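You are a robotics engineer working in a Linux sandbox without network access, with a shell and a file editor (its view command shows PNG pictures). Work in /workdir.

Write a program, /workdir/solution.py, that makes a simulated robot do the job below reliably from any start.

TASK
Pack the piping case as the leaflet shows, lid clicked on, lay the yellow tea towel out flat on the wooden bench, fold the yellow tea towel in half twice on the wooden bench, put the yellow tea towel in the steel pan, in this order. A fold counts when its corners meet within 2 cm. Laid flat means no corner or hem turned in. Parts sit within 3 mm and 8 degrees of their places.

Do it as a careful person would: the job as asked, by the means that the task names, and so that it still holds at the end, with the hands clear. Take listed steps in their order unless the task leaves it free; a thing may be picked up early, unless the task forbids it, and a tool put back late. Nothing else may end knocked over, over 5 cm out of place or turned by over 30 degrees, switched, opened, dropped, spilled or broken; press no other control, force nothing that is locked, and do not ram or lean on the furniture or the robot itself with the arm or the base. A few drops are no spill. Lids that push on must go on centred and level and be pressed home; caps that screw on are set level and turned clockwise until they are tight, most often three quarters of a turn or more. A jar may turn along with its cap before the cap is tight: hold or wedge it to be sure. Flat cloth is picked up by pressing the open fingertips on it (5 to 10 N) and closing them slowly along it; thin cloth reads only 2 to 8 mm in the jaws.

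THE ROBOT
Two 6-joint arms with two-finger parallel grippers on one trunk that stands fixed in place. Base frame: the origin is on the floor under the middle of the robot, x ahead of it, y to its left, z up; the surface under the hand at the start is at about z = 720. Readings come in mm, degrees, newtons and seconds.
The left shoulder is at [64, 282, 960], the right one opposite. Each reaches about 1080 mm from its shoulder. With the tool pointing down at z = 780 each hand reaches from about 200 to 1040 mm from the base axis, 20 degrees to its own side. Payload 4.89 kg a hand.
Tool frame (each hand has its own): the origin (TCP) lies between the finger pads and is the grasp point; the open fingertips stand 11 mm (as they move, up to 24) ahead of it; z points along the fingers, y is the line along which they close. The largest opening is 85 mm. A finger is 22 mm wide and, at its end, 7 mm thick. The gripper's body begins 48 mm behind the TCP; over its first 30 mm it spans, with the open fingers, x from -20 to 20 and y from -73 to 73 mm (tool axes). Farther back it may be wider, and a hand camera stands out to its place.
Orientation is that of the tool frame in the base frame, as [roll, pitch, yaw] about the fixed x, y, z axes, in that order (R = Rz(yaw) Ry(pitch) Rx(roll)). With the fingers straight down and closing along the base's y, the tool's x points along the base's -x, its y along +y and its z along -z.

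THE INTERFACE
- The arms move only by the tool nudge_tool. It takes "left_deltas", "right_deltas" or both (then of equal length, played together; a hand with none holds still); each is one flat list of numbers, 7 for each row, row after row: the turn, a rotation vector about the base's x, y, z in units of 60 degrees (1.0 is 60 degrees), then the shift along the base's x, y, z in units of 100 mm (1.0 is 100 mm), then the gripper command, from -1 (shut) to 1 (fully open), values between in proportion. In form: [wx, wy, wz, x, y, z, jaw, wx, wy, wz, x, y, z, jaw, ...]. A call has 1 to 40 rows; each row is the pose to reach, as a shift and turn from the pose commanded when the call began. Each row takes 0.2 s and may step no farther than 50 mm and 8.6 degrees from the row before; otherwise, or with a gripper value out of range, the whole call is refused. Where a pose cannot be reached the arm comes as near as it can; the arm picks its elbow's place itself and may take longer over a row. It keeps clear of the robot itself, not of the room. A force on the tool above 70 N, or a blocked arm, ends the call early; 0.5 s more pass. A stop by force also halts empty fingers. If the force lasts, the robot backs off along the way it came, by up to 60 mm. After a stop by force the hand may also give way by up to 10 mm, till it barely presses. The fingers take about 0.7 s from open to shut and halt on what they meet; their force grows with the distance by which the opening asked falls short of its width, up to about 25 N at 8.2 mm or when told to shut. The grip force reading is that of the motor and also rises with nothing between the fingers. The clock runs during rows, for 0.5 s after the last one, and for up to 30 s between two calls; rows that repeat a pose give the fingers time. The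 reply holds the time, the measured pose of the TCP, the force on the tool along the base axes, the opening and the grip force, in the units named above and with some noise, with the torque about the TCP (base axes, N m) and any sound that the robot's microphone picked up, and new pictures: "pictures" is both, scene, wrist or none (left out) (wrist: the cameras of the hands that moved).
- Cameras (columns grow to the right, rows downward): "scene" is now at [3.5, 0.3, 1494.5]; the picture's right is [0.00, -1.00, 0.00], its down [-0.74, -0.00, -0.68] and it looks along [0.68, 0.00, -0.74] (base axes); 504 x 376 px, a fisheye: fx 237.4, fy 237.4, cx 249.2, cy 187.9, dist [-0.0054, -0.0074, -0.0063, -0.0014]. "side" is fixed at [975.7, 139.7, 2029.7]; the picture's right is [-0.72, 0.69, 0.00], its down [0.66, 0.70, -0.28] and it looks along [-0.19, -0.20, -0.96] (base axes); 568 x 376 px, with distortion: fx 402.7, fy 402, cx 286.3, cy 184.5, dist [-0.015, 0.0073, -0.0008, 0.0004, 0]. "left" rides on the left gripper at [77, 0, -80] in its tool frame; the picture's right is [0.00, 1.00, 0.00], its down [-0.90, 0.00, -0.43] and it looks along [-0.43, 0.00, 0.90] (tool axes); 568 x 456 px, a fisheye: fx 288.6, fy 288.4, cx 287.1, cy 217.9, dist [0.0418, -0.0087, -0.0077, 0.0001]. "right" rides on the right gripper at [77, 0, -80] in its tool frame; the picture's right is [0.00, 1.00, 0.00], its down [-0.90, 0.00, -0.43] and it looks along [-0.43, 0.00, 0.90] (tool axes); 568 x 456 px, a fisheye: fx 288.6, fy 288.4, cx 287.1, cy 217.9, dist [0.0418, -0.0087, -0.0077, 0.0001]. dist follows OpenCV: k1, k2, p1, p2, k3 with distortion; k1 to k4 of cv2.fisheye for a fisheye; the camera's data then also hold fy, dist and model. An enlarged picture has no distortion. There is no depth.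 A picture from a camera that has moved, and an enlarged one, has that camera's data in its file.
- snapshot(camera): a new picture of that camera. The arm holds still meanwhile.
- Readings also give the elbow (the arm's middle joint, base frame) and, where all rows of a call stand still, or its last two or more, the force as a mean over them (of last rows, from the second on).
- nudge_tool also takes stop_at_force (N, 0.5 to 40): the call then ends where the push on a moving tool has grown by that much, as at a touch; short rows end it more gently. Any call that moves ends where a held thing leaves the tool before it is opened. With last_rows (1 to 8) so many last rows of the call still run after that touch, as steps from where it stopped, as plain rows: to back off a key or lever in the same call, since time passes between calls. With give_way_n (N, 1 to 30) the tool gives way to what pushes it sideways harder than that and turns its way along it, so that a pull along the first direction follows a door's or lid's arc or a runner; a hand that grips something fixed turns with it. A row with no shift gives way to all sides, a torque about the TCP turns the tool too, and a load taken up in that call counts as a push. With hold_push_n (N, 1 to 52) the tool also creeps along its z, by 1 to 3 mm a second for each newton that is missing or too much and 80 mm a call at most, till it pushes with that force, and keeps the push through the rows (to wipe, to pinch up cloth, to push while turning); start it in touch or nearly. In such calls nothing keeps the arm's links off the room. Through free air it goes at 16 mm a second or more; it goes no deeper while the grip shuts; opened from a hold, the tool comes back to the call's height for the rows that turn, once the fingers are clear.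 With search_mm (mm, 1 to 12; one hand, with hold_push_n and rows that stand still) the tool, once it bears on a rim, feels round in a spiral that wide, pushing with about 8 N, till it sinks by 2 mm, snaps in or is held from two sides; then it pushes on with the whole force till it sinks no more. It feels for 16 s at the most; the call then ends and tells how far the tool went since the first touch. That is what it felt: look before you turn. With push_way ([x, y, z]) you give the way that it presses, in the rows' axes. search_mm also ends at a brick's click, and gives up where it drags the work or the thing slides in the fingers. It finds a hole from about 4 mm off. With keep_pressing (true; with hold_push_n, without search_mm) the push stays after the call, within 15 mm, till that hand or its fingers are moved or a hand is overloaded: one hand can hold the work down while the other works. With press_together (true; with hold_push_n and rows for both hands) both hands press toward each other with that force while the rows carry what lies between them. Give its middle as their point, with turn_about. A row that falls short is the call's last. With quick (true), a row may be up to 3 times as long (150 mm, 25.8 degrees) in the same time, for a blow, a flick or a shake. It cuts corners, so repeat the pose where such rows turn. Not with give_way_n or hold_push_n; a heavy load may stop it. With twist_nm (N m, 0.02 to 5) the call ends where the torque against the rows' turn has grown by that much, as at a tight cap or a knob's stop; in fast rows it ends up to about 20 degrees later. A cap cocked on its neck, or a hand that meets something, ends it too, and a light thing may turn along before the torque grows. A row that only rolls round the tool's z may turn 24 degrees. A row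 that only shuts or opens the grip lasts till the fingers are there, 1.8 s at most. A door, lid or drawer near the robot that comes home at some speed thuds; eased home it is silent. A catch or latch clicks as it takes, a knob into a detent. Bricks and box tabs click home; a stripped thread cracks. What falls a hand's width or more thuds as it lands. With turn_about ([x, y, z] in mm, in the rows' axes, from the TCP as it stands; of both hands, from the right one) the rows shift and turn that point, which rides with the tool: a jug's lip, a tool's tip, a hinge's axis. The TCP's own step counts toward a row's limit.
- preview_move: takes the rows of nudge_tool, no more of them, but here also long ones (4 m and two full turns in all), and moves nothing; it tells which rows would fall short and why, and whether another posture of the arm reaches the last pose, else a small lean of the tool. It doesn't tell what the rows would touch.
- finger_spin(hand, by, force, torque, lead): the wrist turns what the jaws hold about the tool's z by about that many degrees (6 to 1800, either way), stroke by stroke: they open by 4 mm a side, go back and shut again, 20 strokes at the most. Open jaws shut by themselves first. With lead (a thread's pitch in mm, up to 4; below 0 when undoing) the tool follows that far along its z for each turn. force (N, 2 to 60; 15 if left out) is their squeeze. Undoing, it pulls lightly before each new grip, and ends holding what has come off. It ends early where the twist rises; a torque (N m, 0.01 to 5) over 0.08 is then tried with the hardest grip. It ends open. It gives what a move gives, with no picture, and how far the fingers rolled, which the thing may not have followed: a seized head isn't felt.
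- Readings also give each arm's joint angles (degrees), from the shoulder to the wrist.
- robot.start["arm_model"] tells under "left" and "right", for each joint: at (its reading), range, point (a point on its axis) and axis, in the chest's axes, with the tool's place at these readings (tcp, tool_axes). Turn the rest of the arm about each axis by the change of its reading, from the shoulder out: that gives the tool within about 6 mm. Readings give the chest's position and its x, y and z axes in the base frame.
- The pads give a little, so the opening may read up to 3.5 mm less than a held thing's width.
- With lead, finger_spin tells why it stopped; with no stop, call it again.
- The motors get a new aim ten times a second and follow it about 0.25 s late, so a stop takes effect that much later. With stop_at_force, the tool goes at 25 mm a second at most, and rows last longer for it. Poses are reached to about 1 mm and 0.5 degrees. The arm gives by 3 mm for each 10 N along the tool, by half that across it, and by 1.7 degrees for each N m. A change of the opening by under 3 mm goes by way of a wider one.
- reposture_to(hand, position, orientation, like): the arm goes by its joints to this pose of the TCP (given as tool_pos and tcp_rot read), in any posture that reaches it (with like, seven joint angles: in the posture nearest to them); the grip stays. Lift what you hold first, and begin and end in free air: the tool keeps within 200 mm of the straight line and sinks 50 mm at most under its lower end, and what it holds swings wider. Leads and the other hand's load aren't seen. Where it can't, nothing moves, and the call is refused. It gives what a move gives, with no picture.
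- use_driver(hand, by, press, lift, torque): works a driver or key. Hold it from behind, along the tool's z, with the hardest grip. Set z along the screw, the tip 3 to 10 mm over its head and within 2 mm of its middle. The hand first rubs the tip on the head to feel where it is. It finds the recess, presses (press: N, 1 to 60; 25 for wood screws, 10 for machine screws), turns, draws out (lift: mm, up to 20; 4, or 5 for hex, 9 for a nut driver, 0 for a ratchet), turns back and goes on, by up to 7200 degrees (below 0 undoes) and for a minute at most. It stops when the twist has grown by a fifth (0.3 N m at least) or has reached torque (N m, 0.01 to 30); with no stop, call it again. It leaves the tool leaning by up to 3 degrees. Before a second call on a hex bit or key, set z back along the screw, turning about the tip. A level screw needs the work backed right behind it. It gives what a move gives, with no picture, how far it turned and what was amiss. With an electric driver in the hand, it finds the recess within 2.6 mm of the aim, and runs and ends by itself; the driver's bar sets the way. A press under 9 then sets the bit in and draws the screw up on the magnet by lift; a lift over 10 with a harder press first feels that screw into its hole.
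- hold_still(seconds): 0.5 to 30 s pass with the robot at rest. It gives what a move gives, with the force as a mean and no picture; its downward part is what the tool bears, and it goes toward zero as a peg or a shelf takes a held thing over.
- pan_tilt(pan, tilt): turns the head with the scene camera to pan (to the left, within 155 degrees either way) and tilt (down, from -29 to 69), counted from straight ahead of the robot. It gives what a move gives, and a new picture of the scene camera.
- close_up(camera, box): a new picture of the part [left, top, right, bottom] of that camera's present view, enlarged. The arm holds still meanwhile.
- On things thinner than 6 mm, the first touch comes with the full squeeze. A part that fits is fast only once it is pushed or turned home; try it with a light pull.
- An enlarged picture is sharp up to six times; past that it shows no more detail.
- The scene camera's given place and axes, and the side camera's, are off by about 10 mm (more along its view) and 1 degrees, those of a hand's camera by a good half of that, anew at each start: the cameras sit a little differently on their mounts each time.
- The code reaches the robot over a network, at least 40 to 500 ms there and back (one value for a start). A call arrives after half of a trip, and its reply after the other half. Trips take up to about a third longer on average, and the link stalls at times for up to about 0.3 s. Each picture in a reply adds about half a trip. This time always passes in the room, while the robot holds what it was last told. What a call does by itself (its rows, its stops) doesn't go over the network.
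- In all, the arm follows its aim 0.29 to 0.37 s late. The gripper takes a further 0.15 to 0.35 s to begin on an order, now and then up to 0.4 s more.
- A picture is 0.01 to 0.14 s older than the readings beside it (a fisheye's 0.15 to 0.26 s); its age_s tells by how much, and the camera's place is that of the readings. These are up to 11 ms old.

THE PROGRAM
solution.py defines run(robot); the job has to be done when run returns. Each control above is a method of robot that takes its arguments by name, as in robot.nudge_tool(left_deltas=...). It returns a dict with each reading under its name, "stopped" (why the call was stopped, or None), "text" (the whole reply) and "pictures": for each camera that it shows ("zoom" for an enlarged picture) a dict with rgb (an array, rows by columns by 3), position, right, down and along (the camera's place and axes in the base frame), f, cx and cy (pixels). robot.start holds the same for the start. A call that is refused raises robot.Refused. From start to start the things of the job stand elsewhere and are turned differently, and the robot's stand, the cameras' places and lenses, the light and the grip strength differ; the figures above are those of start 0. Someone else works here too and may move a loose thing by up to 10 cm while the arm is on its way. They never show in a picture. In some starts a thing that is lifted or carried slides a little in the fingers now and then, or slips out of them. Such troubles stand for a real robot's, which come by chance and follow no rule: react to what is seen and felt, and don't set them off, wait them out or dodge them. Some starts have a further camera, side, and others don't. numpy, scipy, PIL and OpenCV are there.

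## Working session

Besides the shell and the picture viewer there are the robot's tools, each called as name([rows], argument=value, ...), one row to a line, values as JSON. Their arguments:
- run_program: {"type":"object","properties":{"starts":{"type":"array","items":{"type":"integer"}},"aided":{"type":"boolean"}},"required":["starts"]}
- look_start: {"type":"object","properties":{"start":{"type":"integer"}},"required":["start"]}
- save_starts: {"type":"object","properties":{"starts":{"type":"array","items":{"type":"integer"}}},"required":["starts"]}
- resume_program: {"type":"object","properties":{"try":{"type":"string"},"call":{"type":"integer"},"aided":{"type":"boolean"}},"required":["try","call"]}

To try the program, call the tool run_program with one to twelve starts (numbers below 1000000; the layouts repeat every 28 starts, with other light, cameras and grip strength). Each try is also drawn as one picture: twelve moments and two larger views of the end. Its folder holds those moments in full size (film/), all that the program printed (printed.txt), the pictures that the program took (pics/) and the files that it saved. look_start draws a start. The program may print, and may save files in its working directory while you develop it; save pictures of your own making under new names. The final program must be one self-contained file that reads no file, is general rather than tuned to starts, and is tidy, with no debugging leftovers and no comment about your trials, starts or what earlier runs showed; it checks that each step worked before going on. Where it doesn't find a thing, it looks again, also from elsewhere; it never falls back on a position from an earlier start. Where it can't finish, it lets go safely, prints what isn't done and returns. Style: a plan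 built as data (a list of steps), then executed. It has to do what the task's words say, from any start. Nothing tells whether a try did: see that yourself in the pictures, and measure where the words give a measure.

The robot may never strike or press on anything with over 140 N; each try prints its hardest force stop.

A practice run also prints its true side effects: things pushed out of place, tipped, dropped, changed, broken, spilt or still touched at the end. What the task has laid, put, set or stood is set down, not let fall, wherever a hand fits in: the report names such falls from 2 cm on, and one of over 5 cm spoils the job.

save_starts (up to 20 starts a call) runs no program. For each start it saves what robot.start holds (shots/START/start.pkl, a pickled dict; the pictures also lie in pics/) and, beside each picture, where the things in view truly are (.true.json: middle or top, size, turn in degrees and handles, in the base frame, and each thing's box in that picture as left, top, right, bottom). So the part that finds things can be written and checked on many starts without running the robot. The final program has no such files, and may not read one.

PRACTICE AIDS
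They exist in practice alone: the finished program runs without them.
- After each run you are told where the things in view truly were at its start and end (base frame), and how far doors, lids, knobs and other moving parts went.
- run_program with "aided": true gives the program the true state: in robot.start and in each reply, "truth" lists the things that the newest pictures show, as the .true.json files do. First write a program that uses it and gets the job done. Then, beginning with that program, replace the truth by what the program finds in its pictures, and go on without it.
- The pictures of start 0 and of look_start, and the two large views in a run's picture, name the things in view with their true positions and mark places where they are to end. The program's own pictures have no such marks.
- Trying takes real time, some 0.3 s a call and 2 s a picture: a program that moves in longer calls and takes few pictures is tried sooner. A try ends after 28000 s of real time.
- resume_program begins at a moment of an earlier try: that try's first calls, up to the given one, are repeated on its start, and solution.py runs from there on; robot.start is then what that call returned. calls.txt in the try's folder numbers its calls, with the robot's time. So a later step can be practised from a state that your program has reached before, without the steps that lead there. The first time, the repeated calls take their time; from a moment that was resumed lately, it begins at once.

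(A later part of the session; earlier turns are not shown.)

```bash
cd /workdir; cat src/k_towel.py
```

```text
# ---------------------------------------------------------------- the towel

LENGTH, WIDTH = 410.0, 311.0
DIAGONAL = math.hypot(LENGTH, WIDTH)
PINCH_OPENING = 48.0
HEM_INSET, EDGE_INSET, TIP_INSET = 38.0, 22.0, 37.0
ONE_LAYER, TWO_LAYERS, FOUR_LAYERS = (HELD_WIDTH, 3.4), (2.85, FULL_OPENING), (6.0, FULL_OPENING)


def hem_hangs(hem, holder=None):
    """The ways in which the towel can hang from a hem; a `holder` has its corner by the tip."""
    return [replace(hang, holds={hand: (left, ridge / 2 if hand == holder else ridge) for hand, (left, ridge) in hang.holds.items()})
            for hang in Hang.pairs(hem - 2 * EDGE_INSET - 15 * bool(holder), 90, LENGTH + WIDTH - hem - HEM_INSET - 12, loose=True)]


def corner_hang(hand):
    return Hang({hand: (0.0, 0.0)}, DIAGONAL - TIP_INSET)


def corner_pinch(point, yaw, end=0):
    """The pinch at a corner that points toward `yaw`. Its ridge runs out to the corner's tip, or else
    along the hem of which the corner is the left (1) or the right (-1) end."""
    ridge, inset = yaw + 45 * end, EDGE_INSET if end else TIP_INSET
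    return Aim(level_frame(point, ridge).to_base([-inset, end * HEM_INSET, -1]), ridge, PINCH_OPENING, True, thickness=ONE_LAYER)


def corner_aim(cloth, corner, end=0):
    """The same, as near to the corner as both fingertips are on the cloth."""
    for deeper in range(0, 41, 4):
        aim = corner_pinch(corner.point - heading(corner.yaw) * deeper, corner.yaw, end)
        if cloth.plan_distance(aim.point + np.outer([-1, 1], heading(aim.yaw + 90)) * (PINCH_OPENING / 2 + 3)).max() < -2:
            break
    return aim


def fold_pinches(frame, width):
    """The stations at which two hands can pinch the two ends of a fold that runs along the frame's y."""
    return [hang.station(frame, PINCH_OPENING, True) for hang in Hang.pairs(width - 2 * EDGE_INSET, 90, 0.0)]


def side_lengths(corners):
    return np.linalg.norm(corners - np.roll(corners, -1, 0), axis=1)


def long_side_first(corners):
    sides = side_lengths(corners)
    return np.roll(corners, int(sides[::2].sum() < sides[1::2].sum()), 0)


class Spreader:
    """Lays the towel out flat.

    Hung from one corner and drawn out, it shows the opposite corner; laid down from these two, it shows the other two.
    Laid down from the ends of a hem it comes out nearly flat, and laid down once more from the other hem, quite flat.
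    """

    SPEED = 36.0

    def __init__(self, hands):
        self.hands, self.scene = hands, hands.scene
        self.taken = self.last_lay = None
        self.was_flat = False

    # ---- where it can be laid

    def hem_schemes(self, hem, holder=None):
        """The ways to lay it from the ends of a hem of this length: wholly on the free bench, where it can be folded,
        or, as a step on the way, with at least the half that trails there."""
        hands, depth, schemes = self.hands, LENGTH + WIDTH - hem, []
        for frame, cost in hands.placements(self.taken, (0, depth, hem), (0, depth, hem), 7.5, 45):
            run_in = hands.run_in_over_edge(frame, hem)
            lay = Lay(frame, 2 * cost + (0 if run_in else 30), run_in or 55.0, 7.0, bool(run_in), hem_leads=True)
            sequels = fold_pinches(lay.at(depth / 2, turned=90 * (hem == LENGTH)), WIDTH)
            schemes += [Scheme(0.0, {}, hang, lay, sequels) for hang in hem_hangs(hem, holder)]
        surcharge = 400 if self.last_lay and self.last_lay.height > 10 else 130
        for frame, cost in hands.placements(self.taken, (-25, 0.65 * depth, hem - 30), (-25, 0.65 * depth, hem), 22.5, 70):
            run_in = hands.run_in_over_edge(frame, hem)
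            lay = Lay(frame, cost + surcharge, run_in or 55.0, 20.0, bool(run_in), hem_leads=True)
            schemes += [Scheme(0.0, {}, hang, lay, []) for hang in hem_hangs(hem, holder)]
        return hands.planner.rank(schemes)

    def schemes_for_hem(self, schemes, right, left, holder=None):
        """These schemes for the hem between two corners, or between a corner and the aim of a hand that holds on."""
        outward, found = bearing(left.point - right.point) - 90, []
        corners = {end: corner for end, corner in ((-1, right), (1, left)) if isinstance(corner, Corner)}
        aims = {end: corner_aim(self.hands.cloth, corner, end) for end, corner in corners.items()}
        for scheme in schemes:
            pinches = {hand: aims[np.sign(side)] for hand, (side, _) in scheme.hang.holds.items() if np.sign(side) in aims}
            swing = abs(wrap(bearing(scheme.lay.frame.r[:, 0]) - outward))
            if swing < 125 and holder not in pinches:
                found.append(replace(scheme, cost=0.2 * swing + 30 * sum(corner.flaw for corner in corners.values()), pinches=pinches))
        return found

    def drawing_schemes(self, hand):
        """The ways to draw it out from one corner so that the other hand can take the corner that trails."""
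        schemes, hang = [], corner_hang(hand)
        for frame, cost in self.hands.placements(self.taken, (-115, 190, 170), (-115, 330, 230), 30, 110):
            lay = Lay(frame, cost, 95.0, 130.0)
            trailing = corner_pinch(frame.p, bearing(-frame.r[:, 0]))
            aslant = abs(wrap(bearing(frame.r[:, 0]) - self.scene.bench.yaw - (90 if hand == "left" else -90)))
            if aslant < 125:
                schemes.append(Scheme(0.25 * aslant, {}, hang, lay, [{**lay.stations(hang)[-1], other(hand): trailing}]))
        return schemes

    def diagonal_schemes(self):
        """The ways to lay it from two opposite corners so that, with one of them still held, the other hand can take another."""
        schemes, (holder,), hang = [], self.hands.holding, Hang.pairs(DIAGONAL - 2 * TIP_INSET, 90, 232.0, loose=True)[0]
        side = np.sign(hang.holds[holder][0])
        for frame, cost in self.hands.placements(self.taken, (-40, 130, 300), (-40, 200, 420), 15, 80):
            run_in, aslant = self.hands.run_in_over_edge(frame, 140), abs(wrap(bearing(frame.r[:, 0]) - self.scene.bench.yaw))
            for height in (45.0, 120.0) if aslant < 65 else ():
                lay = Lay(frame, cost + 0.15 * height + (0 if run_in else 40), run_in + 25 if run_in else 70.0, height, bool(run_in))
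                apex = corner_pinch(lay.at(0, 70 * side).p, bearing(-frame.r[:, 0]), side)
                schemes.append(Scheme(0.0, {}, hang, lay, [{holder: lay.stations(hang)[-1][holder], other(holder): apex}]))
        return schemes

    # ---- the passes

    def carry(self, schemes, middle, spares=()):
        scheme = self.hands.lift([replace(scheme, at_corners=True) for scheme in schemes], middle, self.SPEED, spares)
        self.hands.lay(scheme, self.SPEED)
        return scheme

    def lift_by_corner(self, cloth, schemes, height):
        """Lifts the towel by the corner that looks best; `schemes` holds those of each hand."""
        corners = sorted(cloth.corners(), key=lambda corner: 5 * min(corner.flaw, 4) - dist(corner.point, cloth.middle))
        log('CORNERS',[(np.round(c.point[:2]).astype(int).tolist(),round(c.yaw),round(c.flaw,1)) for c in corners])
        schemes = {hand: self.hands.planner.rank(schemes(hand))[:20] for hand in HANDS}
        for corner in corners:
            with contextlib.suppress(Unreachable):
                return self.hands.lift([replace(scheme, pinches={hand: corner_aim(cloth, corner)}, at_corners=True) for hand in HANDS
                                        for scheme in schemes[hand]], at_height(cloth.middle, self.scene.floor + height), self.SPEED)
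        raise Unreachable("no corner of the towel is within reach")

    def lay_by_diagonal(self, drawn):
        """Takes the end that trails in the free hand and lays the towel down from both."""
        hands, (holder,) = self.hands, self.hands.holding
        cloth = hands.watch(drawn.lay.at(30).p)
        corners = [corner for corner in cloth.corners() if heading(corner.yaw) @ drawn.lay.frame.r[:, 0] < 0.2]
        log('ENDS',[(np.round(drawn.lay.frame.to_local(c.point)[:2]).astype(int).tolist(),round(c.flaw,1)) for c in corners])
        if not corners:
            raise Missed("the towel's trailing end is not in sight")
        aim = corner_aim(cloth, max(corners, key=lambda corner: dist(corner.point, hands.rig.fingertips(holder))))
        middle = at_height((aim.point + hands.rig.fingertips(holder)) / 2, self.scene.floor + 230)
        return self.carry([replace(scheme, pinches={other(holder): aim}) for scheme in self.diagonal_schemes()], middle)

    def lay_by_next_corner(self, laid):
        """After a diagonal lay, with one hand holding on: the other takes the corner of the upper flap, and they lay the towel down."""
        hands, (holder,) = self.hands, self.hands.holding
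        held, cloth = Aim.of(hands.rig.pose(holder), hands.holding[holder]), hands.watch(laid.lay.at(50).p)
        corners = [corner for corner in cloth.corners() if dist(corner.point, laid.lay.frame.p) < 190 and corner.flaw < 3
                   and heading(corner.yaw) @ laid.lay.frame.r[:, 0] < -0.4]
        log('NEXT',holder,[(np.round(laid.lay.frame.to_local(c.point)[:2]).astype(int).tolist(),round(c.flaw,1),round(dist(c.point,held.point)),round(1000*cloth.edge_on_top(c),1)) for c in corners])
        schemes = functools.cache(functools.partial(self.hem_schemes, holder=holder))
        for corner in sorted(corners, key=cloth.edge_on_top, reverse=True):
            likely, unlikely = sorted((WIDTH, LENGTH), key=lambda hem: abs(hem - 36 - dist(corner.point, held.point)))
            ends = (held, corner) if laid.hang.holds[holder][0] > 0 else (corner, held)
            with contextlib.suppress(Unreachable):
                return self.carry(self.schemes_for_hem(schemes(likely), *ends, holder),
                                  at_height((corner.point + held.point) / 2, self.scene.floor + 280), schemes(unlikely))
        return None

    def open_out(self, cloth):
        hands, drawn = self.hands, self.lift_by_corner(cloth, self.drawing_schemes, 300.0)
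        hands.lay(drawn, self.SPEED)
        for shortfall in (25, 25, 45, 70):
            (first,) = hands.holding
            laid = self.lay_by_diagonal(drawn)
            opposite = laid.hang.span > DIAGONAL - 2 * TIP_INSET - shortfall
            hands.release([other(first) if opposite else first])
            scheme = opposite and self.lay_by_next_corner(laid)
            if scheme:
                return scheme
            drawn = self.carry(self.drawing_schemes(*hands.holding), at_height(laid.lay.at(150).p, self.scene.floor + 330))
        raise Missed("the hands do not find the ends of a hem")

    def lay_by_hem(self, cloth):
        """Lays the towel down from the ends of one of its hems; None if it shows none that the hands can take."""
        corners = [corner for corner in cloth.corners() if corner.flaw < 2.0 and self.scene.on_bench(0)(corner.point)]
        log('HEMS',[(np.round(c.point[:2]).astype(int).tolist(),round(c.yaw),round(c.flaw,1)) for c in cloth.corners()])
        laying, schemes = functools.cache(self.hem_schemes), []
        for (right, left), hem in itertools.product(itertools.permutations(corners, 2), (WIDTH, LENGTH)):
            outward, missing = bearing(left.point - right.point) - 90, hem - dist(right.point, left.point)
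            if -18 < missing < 55 and max(abs(wrap(right.yaw - outward + 45)), abs(wrap(left.yaw - outward - 45))) < 28 \
                    and np.abs(cloth.plan_distance(np.linspace(right.point, left.point, 9))).max() < 30:
                held_last = 1 + heading(outward) @ self.last_lay.frame.r[:, 0] if self.last_lay else 0.0
                schemes += [replace(scheme, cost=scheme.cost + 5 * max(missing - 4, 0) + 70 * held_last)
                            for scheme in self.schemes_for_hem(laying(hem), right, left)]
        with contextlib.suppress(Unreachable):
            return schemes and self.carry(schemes, at_height(cloth.middle, self.scene.floor + 230), laying(LENGTH) + laying(WIDTH))
        return None

    def lies_flat(self, cloth):
        """Whether the towel's outline is that of the whole towel, with straight sides and sharp corners, on the free bench."""
        corners = long_side_first(cloth.quadrangle())
        rim = np.vstack([np.linspace(a, b, 16) for a, b in zip(corners, np.roll(corners, -1, 0))])
        missing, wavy = np.array([LENGTH, WIDTH] * 2) + 8 - side_lengths(corners), np.abs(cloth.plan_distance(rim)).max()
        log('FLAT?',np.round(side_lengths(corners)),'needs',np.round(missing),'blunt',round(cloth.plan_distance(corners).max()),'wavy',round(wavy),'area',round(cloth.area/LENGTH/WIDTH,3),'room',round(self.taken.plan_distance(rim).min()),round(cloth.sure.mean(),3))
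        return np.abs(missing).max() < 11 and wavy < 12 and self.taken.plan_distance(rim).min() > -15

    def let_go(self):
        """Lays down what the hands still hold."""
        hands, rig = self.hands, self.hands.rig
        for hand in sorted(hands.holding, key=rig.width):
            down = rig.fingertips(hand)[2] < self.scene.floor + 50 and self.scene.on_bench(40)(rig.fingertips(hand))
            if len(hands.holding) == 1 and not down and rig.width(hand) > HELD_WIDTH:
                with contextlib.suppress(Failed):
                    lays = [Lay(frame, cost, 0.0, 20.0, heaped=230.0)
                            for frame, cost in hands.placements(self.scene.taken(), (-70, 200, 150), (-110, 260, 240), 30, 110)]
                    self.carry([Scheme(0.0, {}, corner_hang(hand), lay, []) for lay in lays], rig.fingertips(hand) + UP * 30)
            hands.release([hand])

    def uncover(self):
        """Lifts the towel, looks for tips where it lay, and lays it down clear of all tips."""
        scene, cloth = self.scene, self.hands.watch()
        places = [level_frame(cloth.middle + heading(yaw) * 230 + UP * 60, yaw) for yaw in range(0, 360, 30)]
        lays = [Lay(frame, 0.0, 0.0, 300.0, heaped=100.0) for frame in places if scene.bench.plan_distance(frame.p) < -40
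                and min(scene.things[name].plan_distance(frame.p) for name in ("leaflet", "lid")) > 110]
        try:
            self.lift_by_corner(cloth, lambda hand: [Scheme(0.0, {}, corner_hang(hand), lay, []) for lay in lays], 520.0)
            view = self.hands.rig.look_at(cloth.middle, 380.0, [hand for hand in HANDS if hand not in self.hands.holding])
            if view:
                known = dict(scene.things)
                scene.find_towel([view])
                scene.find_tips([view])
                scene.things.update(known)
        finally:
            self.let_go()
        self.hands.watch(scene.bench.pose.to_base([-110, 0, 0]))

    def lay_flat(self):
        """If an earlier call has ended with the towel flat, it is laid down anew even if it still is."""
        place, anew, self.last_lay = None, self.was_flat, None
        for _ in range(12):
            try:
                cloth, self.taken = self.hands.watch(place), self.scene.taken()
                if not anew and self.lies_flat(cloth):
                    self.was_flat = True
                    return
                scheme, anew = self.lay_by_hem(cloth) or self.open_out(cloth), False
                self.hands.release(HANDS, scheme)
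                self.last_lay, place = scheme.lay, scheme.lay.at(scheme.hang.drop / 2 + 20).p
            except (Missed, Dropped, Blocked) as trouble:
                log('TROUBLE',repr(trouble))
                self.let_go()
                place = None
        raise Failed("the towel does not lie flat")


class Folder:
    """Folds the towel by lifting it along its middle and laying it down again, and takes it to the pan."""

    HALF, QUARTER = LENGTH / 2 + 5, WIDTH / 2 + 5
    GATHER_OPENING = 64.0

    def __init__(self, hands):
        self.hands, self.scene = hands, hands.scene
        self.hems_side = self.corners_side = None

    def fold_schemes(self, cloth, lays):
        """The ways to fold the towel across its longer sides; `lays` pairs each lay with its sequels.
        Loose layers are pinched farther from their edge, and have to be thick enough in the fingers."""
        corners, layered, schemes = long_side_first(cloth.quadrangle()), self.hems_side is not None, []
        ends = np.array([corners[:2].mean(0), corners[2:].mean(0)])
        ends += [way * (EDGE_INSET + 10 * (layered and way @ self.hems_side < 0)) for way in map(unit, ends[::-1] - ends)]
        drop = side_lengths(corners)[::2].sum() / 4 - 14
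        for yaw in bearing(ends[0] - ends[1]) + np.array([90, -90]):
            frame = level_frame(ends.mean(0) - UP, yaw)
            for hang, (lay, sequels) in itertools.product(Hang.pairs(dist(*ends), 90, drop), lays):
                swing = abs(wrap(bearing(lay.frame.r[:, 0]) - yaw))
                pinches = {hand: replace(aim, thickness=TWO_LAYERS) if layered and (aim.point - frame.p) @ self.hems_side > 0 else aim
                           for hand, aim in hang.station(frame, PINCH_OPENING, True).items()}
                if swing < 130:
                    schemes.append(Scheme(0.25 * swing + 0.04 * dist(lay.frame.p, frame.p), pinches, hang, lay, sequels))
        return schemes, ends.mean(0) + UP * (drop + 35)

    def lift(self, schemes_for, speed):
        """Takes the towel up; if it has been moved since it was watched, it is watched again."""
        for _ in range(2):
            with contextlib.suppress(Displaced):
                return self.hands.lift(*schemes_for(self.hands.cloth), speed)
            self.hands.watch()
        return self.hands.lift(*schemes_for(self.hands.cloth), speed)

    def fold(self, lays, speed):
        scheme = self.lift(lambda cloth: self.fold_schemes(cloth, lays), speed)
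        self.hands.lay(scheme, speed)
        self.hands.release(HANDS, scheme)
        return scheme

    def check_fold(self, place, halved, across):
        """Layers that do not meet make the outline longer by half of what they miss, and wider by all of it."""
        corners = self.hands.watch(place).quadrangle()
        sides = np.sort(side_lengths(corners))
        log('FOLD?',np.round(sides),np.round(self.hands.cloth.plan_distance(corners),1))
        if np.hypot(2 * np.abs(sides[:2] - halved).max(), np.abs(sides[2:] - across).max()) > 50:
            raise Missed("the towel's corners do not meet")

    def fold_once(self):
        hands, lays, self.hems_side = self.hands, [], None
        for frame, cost in hands.placements(self.scene.taken(), (-20, self.HALF, WIDTH + 8), (-35, self.HALF + 10, WIDTH + 30), 15, 70):
            lay = Lay(frame, cost, 30.0, 6.0, lean=V["lean1"])
            lays.append((lay, fold_pinches(lay.at(self.HALF / 2, turned=90), self.HALF - 12)))
        lay = self.fold(lays, 26.0).lay
        self.hems_side = -lay.frame.r[:, 0]
        self.check_fold(lay.at(self.HALF / 2).p, self.HALF, WIDTH + 7)

    def fold_twice(self):
        hands, lays = self.hands, []
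        carriers = [hand for hand in HANDS if np.isfinite(hands.planner.estimate([{hand: Aim(self.scene.things["pan"].pose.p, 0.0)}]))]
        for frame, cost in hands.placements(self.scene.taken(), (-8, self.QUARTER, self.HALF + 44), (0, self.QUARTER + 22, self.HALF + 104), 15, 50):
            run_in = hands.run_in_over_edge(frame, self.HALF)
            cost += 0.5 * abs(wrap(bearing(frame.r[:, 0]) - self.scene.bench.yaw)) if run_in else 220
            lay = Lay(frame, cost, run_in or 30.0, 9.0, bool(run_in), lean=V["lean2"])
            lays.append((lay, [{hand: Aim(lay.at(30).p, bearing(frame.r[:, 0]), self.GATHER_OPENING, True)} for hand in carriers]))
        scheme = self.fold(lays, 18.0)
        with_hems = max(HANDS, key=lambda hand: hands.pinched[hand] @ self.hems_side)
        self.corners_side = scheme.lay.frame.r @ [-1, np.sign(scheme.hang.holds[with_hems][0]), 0]
        self.check_fold(scheme.lay.at(self.QUARTER / 2).p, self.QUARTER, self.HALF)

    def pan_schemes(self, cloth):
        """The ways to take all layers beside the towel's four corners, and to lay it in the pan with that end ahead."""
        corners, pan, schemes = cloth.quadrangle(), self.scene.things["pan"], []
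        free, *neighbours = np.roll(corners, -int(np.argmax(corners @ self.corners_side)), 0)[[0, 1, 3]]
        short, long = sorted((corner - free for corner in neighbours), key=np.linalg.norm)
        inward = np.cross(UP, unit(short)) * np.sign(np.cross(short, long)[2])
        aim = Aim(free + unit(short) * 30 + inward * (self.GATHER_OPENING / 2 - 9), bearing(-short), self.GATHER_OPENING, True, inward, FOUR_LAYERS)
        far, middle = free + short + long, free + (short + long) / 2
        ahead = aim.point + inward * (self.GATHER_OPENING / 2 - 6) - far
        for hand, yaw in itertools.product(HANDS, pan.yaw + np.array([90, -90])):
            turned = turn(UP, yaw - bearing(long))
            frame = level_frame(at_height(pan.pose.p + turned @ (far - middle), self.scene.floor + 4), bearing(turned @ ahead))
            hang = Hang({hand: (0.0, wrap(aim.yaw - bearing(ahead)))}, np.linalg.norm(ahead))
            schemes.append(Scheme(0.1 * abs(wrap(yaw - bearing(long))), {hand: aim}, hang, Lay(frame, 0.0, 5.0, 12.0), []))
        return schemes, middle + UP * 255

    def put_in_pan(self):
        hands, scene = self.hands, self.scene
        view = hands.rig.look_at(scene.things["pan"].pose.p, 400.0)
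        if not (view and scene.find_pan([view])) and not scene.find_pan(scene.overview()):
            raise Failed("the pan is not in sight")
        hands.lay(self.lift(self.pan_schemes, 20.0), 18.0)
        hands.release(list(hands.holding))
        cloth = hands.watch(at_height(scene.things["pan"].pose.p, scene.floor))
        log('PAN?',np.round(scene.things["pan"].pose.to_local(cloth.quadrangle())[:,:2]).tolist())
        if scene.things["pan"].plan_distance(cloth.outline).max() > 10:
            raise Missed("the towel is not wholly in the pan")
```

```bash
cd /workdir; cat src/f_outline.py src/z_plan.py exp/cloth.py exp/rec.py
```

```text
# ---------------------------------------------------------------- the outline of cloth

def yellow_cloth(view):
    red, green, blue = cv2.split(view.rgb.astype(np.float32))
    return ramp((2 * green - red - blue) / (green + 25), 0.16, 0.32) * ramp(abs(view.hue - 52), 26, 20)


def shading(view):
    return np.log(view.rgb.mean(2).astype(np.float32) + 10)


def creases(view):
    return np.hypot(*np.gradient(cv2.GaussianBlur(shading(view), (0, 0), 1.0)))


def largest_part(mask):
    count, labels, stats, _ = cv2.connectedComponentsWithStats(mask.astype(np.uint8))
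    return labels == 1 + np.argmax(stats[1:, cv2.CC_STAT_AREA]) if count > 1 else np.zeros(mask.shape, bool)


def fitted_line(points):
    """A point on the line that fits these points best, and its direction from the first toward the last."""
    vx, vy, x, y = cv2.fitLine(points[:, :2].astype(np.float32), cv2.DIST_HUBER, 1.0, 0.01, 0.001)[:, 0]
    way = np.array([vx, vy, 0.0])
    return np.array([x, y, points[0, 2]]), way * (1 if way @ (points[-1] - points[0]) >= 0 else -1)


def crossing(first, second):
    (a, u), (b, v) = first, second
    return a + u * np.cross(b - a, v)[2] / (np.cross(u, v)[2] or 1e-9)


class Region:
    """A part of the bench's level: each pixel of the sheet holds its signed distance from the part's outline."""

    def __init__(self, sheet, mask):
        mask = mask.astype(np.uint8)
        self.sheet = sheet
        self.gaps = (cv2.distanceTransform(1 - mask, cv2.DIST_L2, 5) - cv2.distanceTransform(mask, cv2.DIST_L2, 5)) * sheet.scale

    def plan_distance(self, points):
        pixels = self.sheet.to_pixels(points)
        inside = np.clip(np.round(pixels), 0, np.array(self.gaps.shape[::-1]) - 1).astype(int)
        return self.gaps[inside[..., 1], inside[..., 0]] + np.linalg.norm(pixels - inside, axis=-1) * self.sheet.scale


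@dataclass
class Corner:
    """A point that sticks out of an outline toward `yaw`; its flaw is under 1 for a smooth right angle with straight sides."""

    point: np.ndarray
    yaw: float
    flaw: float


class Cloth(Region):
    """Cloth on the bench. Its outline runs counterclockwise in even steps; it is `sure` where it is seen from both sides."""

    STEP = 2.0

    def __init__(self, sheet, mask, seen, views):
        super().__init__(sheet, mask)
        self.views = views
        contour = max(cv2.findContours(mask.astype(np.uint8), cv2.RETR_EXTERNAL, cv2.CHAIN_APPROX_NONE)[0], key=len)[:, 0]
        points = ndimage.gaussian_filter1d(sheet.to_base(contour), 1.0, axis=0, mode="wrap")
        points = points[::1 if np.cross(points, np.roll(points, -1, 0))[:, 2].sum() > 0 else -1]
        marks = np.cumsum(np.linalg.norm(points - np.roll(points, 1, 0), axis=1))
        points = np.column_stack([np.interp(np.arange(0, marks[-1], self.STEP), marks, axis, period=marks[-1]) for axis in points.T])
        outward = np.cross(np.roll(points, -2, 0) - np.roll(points, 2, 0), UP)
        self.outline = points + outward / np.maximum(np.linalg.norm(outward, axis=1, keepdims=True), 1e-9) * sheet.scale / 2
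        self.sure = Region(sheet, ~np.pad(seen[1:-1, 1:-1], 1)).plan_distance(self.outline) > 3 * sheet.scale
        self.area = mask.sum() * sheet.scale ** 2
        self.middle = sheet.to_base(np.argwhere(mask).mean(0)[::-1])

    @staticmethod
    def find(views, sheet):
        values, seen = merged(views, sheet, yellow_cloth)
        mask = ndimage.binary_fill_holes(cv2.morphologyEx((values > 0.5).astype(np.uint8), cv2.MORPH_CLOSE, np.ones((3, 3))))
        mask = largest_part(cv2.morphologyEx(mask.astype(np.uint8), cv2.MORPH_OPEN, np.ones((3, 3))))
        return Cloth(sheet, mask, seen, views) if mask.sum() * sheet.scale ** 2 > 2000 else None

    def distance(self, points):
        aside, above = self.plan_distance(points), points[..., 2] - self.sheet.frame.p[2]
        return np.maximum(np.maximum(aside, 0.9 * aside + 0.4 * (above - 10)), above - 70)

    def corners(self):
        back, ahead = self.outline - np.roll(self.outline, 14, 0), np.roll(self.outline, -14, 0) - self.outline
        turning = np.degrees(np.arctan2(np.cross(back, ahead)[:, 2], np.sum(back * ahead, 1)))
        found = []
        for k in np.flatnonzero((turning > 40) & (turning == ndimage.maximum_filter1d(turning, 29, mode="wrap"))):
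            near = (k + np.arange(-25, 26)) % len(self.outline)
            sides = self.outline[near[:22]], self.outline[near[-22:]]
            lines = [fitted_line(side) for side in sides]
            angle = wrap(bearing(lines[1][1]) - bearing(lines[0][1]))
            bent = max(np.abs(np.cross(way, side - point)[:, 2]).max() for side, (point, way) in zip(sides, lines))
            blunt = np.linalg.norm(self.outline[near] - crossing(*lines), axis=1).min()
            flaw, yaw = np.linalg.norm([(angle - 90) / 18, bent / 4.5, blunt / 9]), bearing(lines[0][1] - lines[1][1])
            point = crossing(*lines) if flaw < 1.2 else self.outline[k]
            if self.sure[near[15:-15]].all():
                found.append(Corner(point, yaw, math.hypot(flaw, max(self.roughness(point - heading(yaw) * 45) - 1, 0))))
        return found

    def roughness(self, point, radius=36.0):
        """How creased the cloth is round a point: about 1 where it lies smooth."""
        sheet = Sheet.around(point, (2 * radius,) * 2, 2.0)
        values, seen = merged(self.views, sheet, creases)
        inside = seen & (self.plan_distance(sheet.points()) < -6) & (np.linalg.norm(sheet.points() - point, axis=-1) < radius)
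        return values[inside].mean() / 0.0055 if inside.any() else 4.0

    def edge_on_top(self, corner):
        """How plainly one of a corner's edges runs on over other cloth, as that of an upper layer does."""
        strengths = [0.0]
        for view, side, skew in itertools.product(self.views[-1:], (-135, 135), np.arange(-6, 6.1, 1.5)):
            frame = level_frame(corner.point, corner.yaw + side + skew)
            points = frame.to_base(np.dstack([*np.meshgrid(np.arange(-9, 9.1, 0.5), np.arange(30, 230, 1.0))[::-1], np.zeros((200, 37))]))
            rows = np.flatnonzero(((self.plan_distance(points) < -3) & view.sees(points)).all(1))[:45]
            if len(rows) > 20:
                profile = np.median(np.diff(view.sample(shading(view), view.project(points[rows])), axis=1), 0)
                strengths.append(np.abs(ndimage.gaussian_filter1d(profile, 1.0) - ndimage.gaussian_filter1d(profile, 5.0))[5:-5].max())
        return max(strengths)

    def quadrangle(self):
        """The corners, counterclockwise, of the four straight sides that fit the outline best."""
        corners = np.array([at_height(xy, self.middle[2]) for xy in cv2.boxPoints(cv2.minAreaRect(self.outline[:, :2].astype(np.float32)))])
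        corners = corners[np.argsort([bearing(corner - corners.mean(0)) for corner in corners])]
        lines = []
        for a, b in zip(corners, np.roll(corners, -1, 0)):
            along, inward = level_frame(a, bearing(b - a)).to_local(self.outline)[:, :2].T
            side = (abs(along / dist(a, b) - 0.5) < 0.42) & (inward < 35)
            lines.append(fitted_line(self.outline[side][np.argsort(along[side])]) if side.sum() > 5 else (a, unit(b - a)))
        return np.array([crossing(lines[k - 1], lines[k]) for k in range(4)])

    def shift_to(self, newer, around, radius):
        """How far the outline round a point has moved in a newer sight of it; None if it is no longer like itself."""
        points = newer.outline[newer.sure & (np.linalg.norm(newer.outline - around, axis=1) < radius)][::2]
        if len(points) < 12:
            return None
        shifts = np.dstack([*np.meshgrid(*[np.arange(-36.0, 37.0, 2.0)] * 2), np.zeros((37, 37))]).reshape(-1, 3)
        misses = np.minimum(np.abs(self.plan_distance(points - shifts[:, None])), 12)
        best = np.argmin(misses.mean(1) + 0.04 * np.linalg.norm(shifts, axis=1))
        log('  shift',shifts[best],round(misses[best].mean(),1),round(np.mean(misses[best] < 7),2),len(points))
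        return shifts[best] if np.mean(misses[best] < 7) > 0.4 else None
# ---------------------------------------------------------------- the plan

@dataclass
class Step:
    """One step of the job. If it fails, the plan goes on from the step named `again_from`, or ends if there is none."""

    name: str
    action: object
    again_from: str = None


def build_plan(rig, scene, spreader):
    packer, folder = Packer(rig, scene, spreader.uncover), Folder(spreader.hands)
    lay_flat = "lay the towel out flat"
    return [
        Step("find the things of the job", scene.survey),
        *(Step(f"put the {colour} tip on its peg", functools.partial(packer.pack_tip, colour)) for colour in COLOURS),
        Step("click the lid on", Closer(rig, scene).close),
        Step(lay_flat, spreader.lay_flat),
        Step("fold the towel in half", folder.fold_once, again_from=lay_flat),
        Step("fold the towel in half again", folder.fold_twice, again_from=lay_flat),
        Step("put the towel in the pan", folder.put_in_pan, again_from=lay_flat),
    ]


def execute(plan, let_go, restarts=4):
    """Runs the steps in their order; returns those that are not done."""
    names, index = [step.name for step in plan], 0
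    while index < len(plan):
        step = plan[index]
        log('=====',step.name)
        try:
            step.action()
            index += 1
        except Failed as trouble:
            print(f"Could not {step.name}: {trouble}.")
            log('FAILED',repr(trouble))
            with contextlib.suppress(Failed):
                let_go()
            if step.again_from is None or restarts == 0:
                break
            index, restarts = names.index(step.again_from), restarts - 1
    return names[index:]


def run(robot):
    rig = Rig(robot)
    scene = Scene(rig)
    spreader = Spreader(ClothHands(rig, scene))
    left_undone = execute(build_plan(rig, scene, spreader), spreader.let_go)
    for hand in HANDS * 2:
        with contextlib.suppress(Failed):
            rig.park(hand)
    print("Not done: " + "; ".join(left_undone) + "." if left_undone else "The job is done.")
import os,re,random
START=int(re.search(r'start(\d+)',os.getcwd()).group(1)) if 'start' in os.getcwd() else 0
CAP=2900; AGAIN=1700; SKIP=True
V=dict(back=0,creep=36,taut=1.5,ease=0,shake=0,lean1=50*(START%2),lean2=50)
G={}; RND=random.Random(START)
class TimeUp(BaseException): pass
_log=log
def tlog(robot,what):
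    t=robot.truth.get('yellow tea towel')
    if t:
        C=np.array(t['own_corners']); D=cdist(C,C)
        _log('TRUTH',what,'open',t['lies_open'],'top',t['top_z'],'corners',C.astype(int).tolist(),'d01,32,03,12,02,13',np.round([D[0,1],D[3,2],D[0,3],D[1,2],D[0,2],D[1,3]]).astype(int).tolist())
def peek(what):
    rig=G['rig']; robot=rig.robot; robot.tag=what; robot.truth.pop('yellow tea towel',None)
    tips=np.array([rig.fingertips(h) for h in HANDS]); mid=tips.mean(0)
    try:
        if what!='laid':
            if 'head' not in G: G['head']=rig.look('scene')
            c=G['head'].project(mid-UP*140); r=min(237*330/np.linalg.norm(mid-UP*140-[0,0,1494]),150); c=np.clip(c,r,np.array([503,375])-r)
            robot.close_up(camera='scene',box=[int(c[0]-r),int(c[1]-r),int(c[0]+r),int(c[1]+r)])
        if what in('taut','laid'):
            for h in HANDS: robot.snapshot(camera=h)
    except robot.Refused as e: _log('peek refused',e)
    tlog(robot,what); _log('  tips',tips.astype(int).tolist()); robot.tag=''
def log(*a):
    if a[0]=='VARY':
        V.update(back=RND.random()<.5,creep=RND.choice([36,14]),taut=RND.choice([1.5,4.5]),shake=RND.random()<.5); V['ease']=4*(V['taut']>2)
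        return _log('VARY',f"b{int(V['back'])} c{V['creep']} t{V['taut']} s{int(V['shake'])}")
    if a[0]=='PEEK': return G and a[1] and peek(a[1])
    _log(*a)
_run=run
def run(robot):
    import traceback
    robot=Rec(robot); ow=ClothHands.watch; ol=Rig.look; op=Packer.pack_tip; of=Folder.put_in_pan
    def watch(self,place=None):
        G['rig']=self.rig; robot.tag='watch'; c=ow(self,place); tlog(robot,'watch'); robot.tag=''; return c
    def look(self,camera):
        if time.time()-robot.t0>CAP: raise TimeUp()
        return ol(self,camera)
    def pack_tip(self,colour):
        t=self.things.get(colour)
        if SKIP and t is not None and self.scene.bench.pose.to_local(t.pose.p)[1]>235: return
        op(self,colour)
    def put_in_pan(self):
        if time.time()-robot.t0<AGAIN: raise Missed('once more, for practice')
        of(self)
    ClothHands.watch=watch; Rig.look=look; Packer.pack_tip=pack_tip; Folder.put_in_pan=put_in_pan
    try: _run(robot)
    except TimeUp: log('TIMEUP'); print('TIMEUP')
    except Exception: log(traceback.format_exc()); print('CRASH')
_exec=execute
def execute(plan,let_go,restarts=6):
    left=_exec(plan,let_go,restarts)
    return left[:1]+_exec(plan[-4:],let_go,restarts) if 4<len(left)<len(plan) else left

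# ======== development only: logs every call, keeps readings beside pictures
import json as _json
_LOG=[]
def log(*a):
    if not _LOG: _LOG.append(open('log.txt','a'))
    print(*a,file=_LOG[0],flush=True)
def _js(o): return o.tolist() if hasattr(o,'tolist') else str(o)
class Rec:
    def __init__(s,robot):
        s._r=robot; s.start=robot.start; s.Refused=robot.Refused; s.truth={}; s.n=0; s.tag=''; s.last=robot.start; s.t0=time.time()
        s._take(robot.start); s.f=open('shots.jsonl','a')
    def _take(s,r):
        tr=r.get('truth')
        if tr:
            for t in (tr['things'] if isinstance(tr,dict) else tr): s.truth[t['name']]=t
        if 'left_tool_pos' in r: s.last=r
    def __getattr__(s,name):
        def call(**kw):
            t=time.time(); r=getattr(s._r,name)(**kw); s._take(r)
            if name!='preview_move': s.n+=1
            hands=[h for h in HANDS if h+'_deltas' in kw]
            odd=[f'{k}:{str(v)[:90]}' for k,v in r.items() if not k.startswith(('left_','right_','left joints','right joints','chest','head','stopped')) and k not in('text','pictures','time','truth')]
            log(f"#{s.n} t{r.get('time',0):.0f} r{time.time()-s.t0:.0f} {name[:5]}",kw.get('camera',''),*[f"{h[0]}{len(kw[h+'_deltas'])//7} {r[h+'_tool_pos']} F{r.get(h+'_mean force',r[h+'_ft_force'])} w{r[h+'_gripper_width']} g{r[h+'_finger_force']}" for h in hands],(r.get('stopped') or '')[:60],*odd)
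            for cam,p in (r.get('pictures') or {}).items():
                print(_json.dumps(dict(n=s.n,cam=cam,camera=kw.get('camera',cam),tag=s.tag,pic={k:v for k,v in p.items() if k!='rgb'},reading={k:v for k,v in s.last.items() if k.startswith(('left_','right_'))},truth=s.truth),default=_js),file=s.f,flush=True)
            return r
        return call
```

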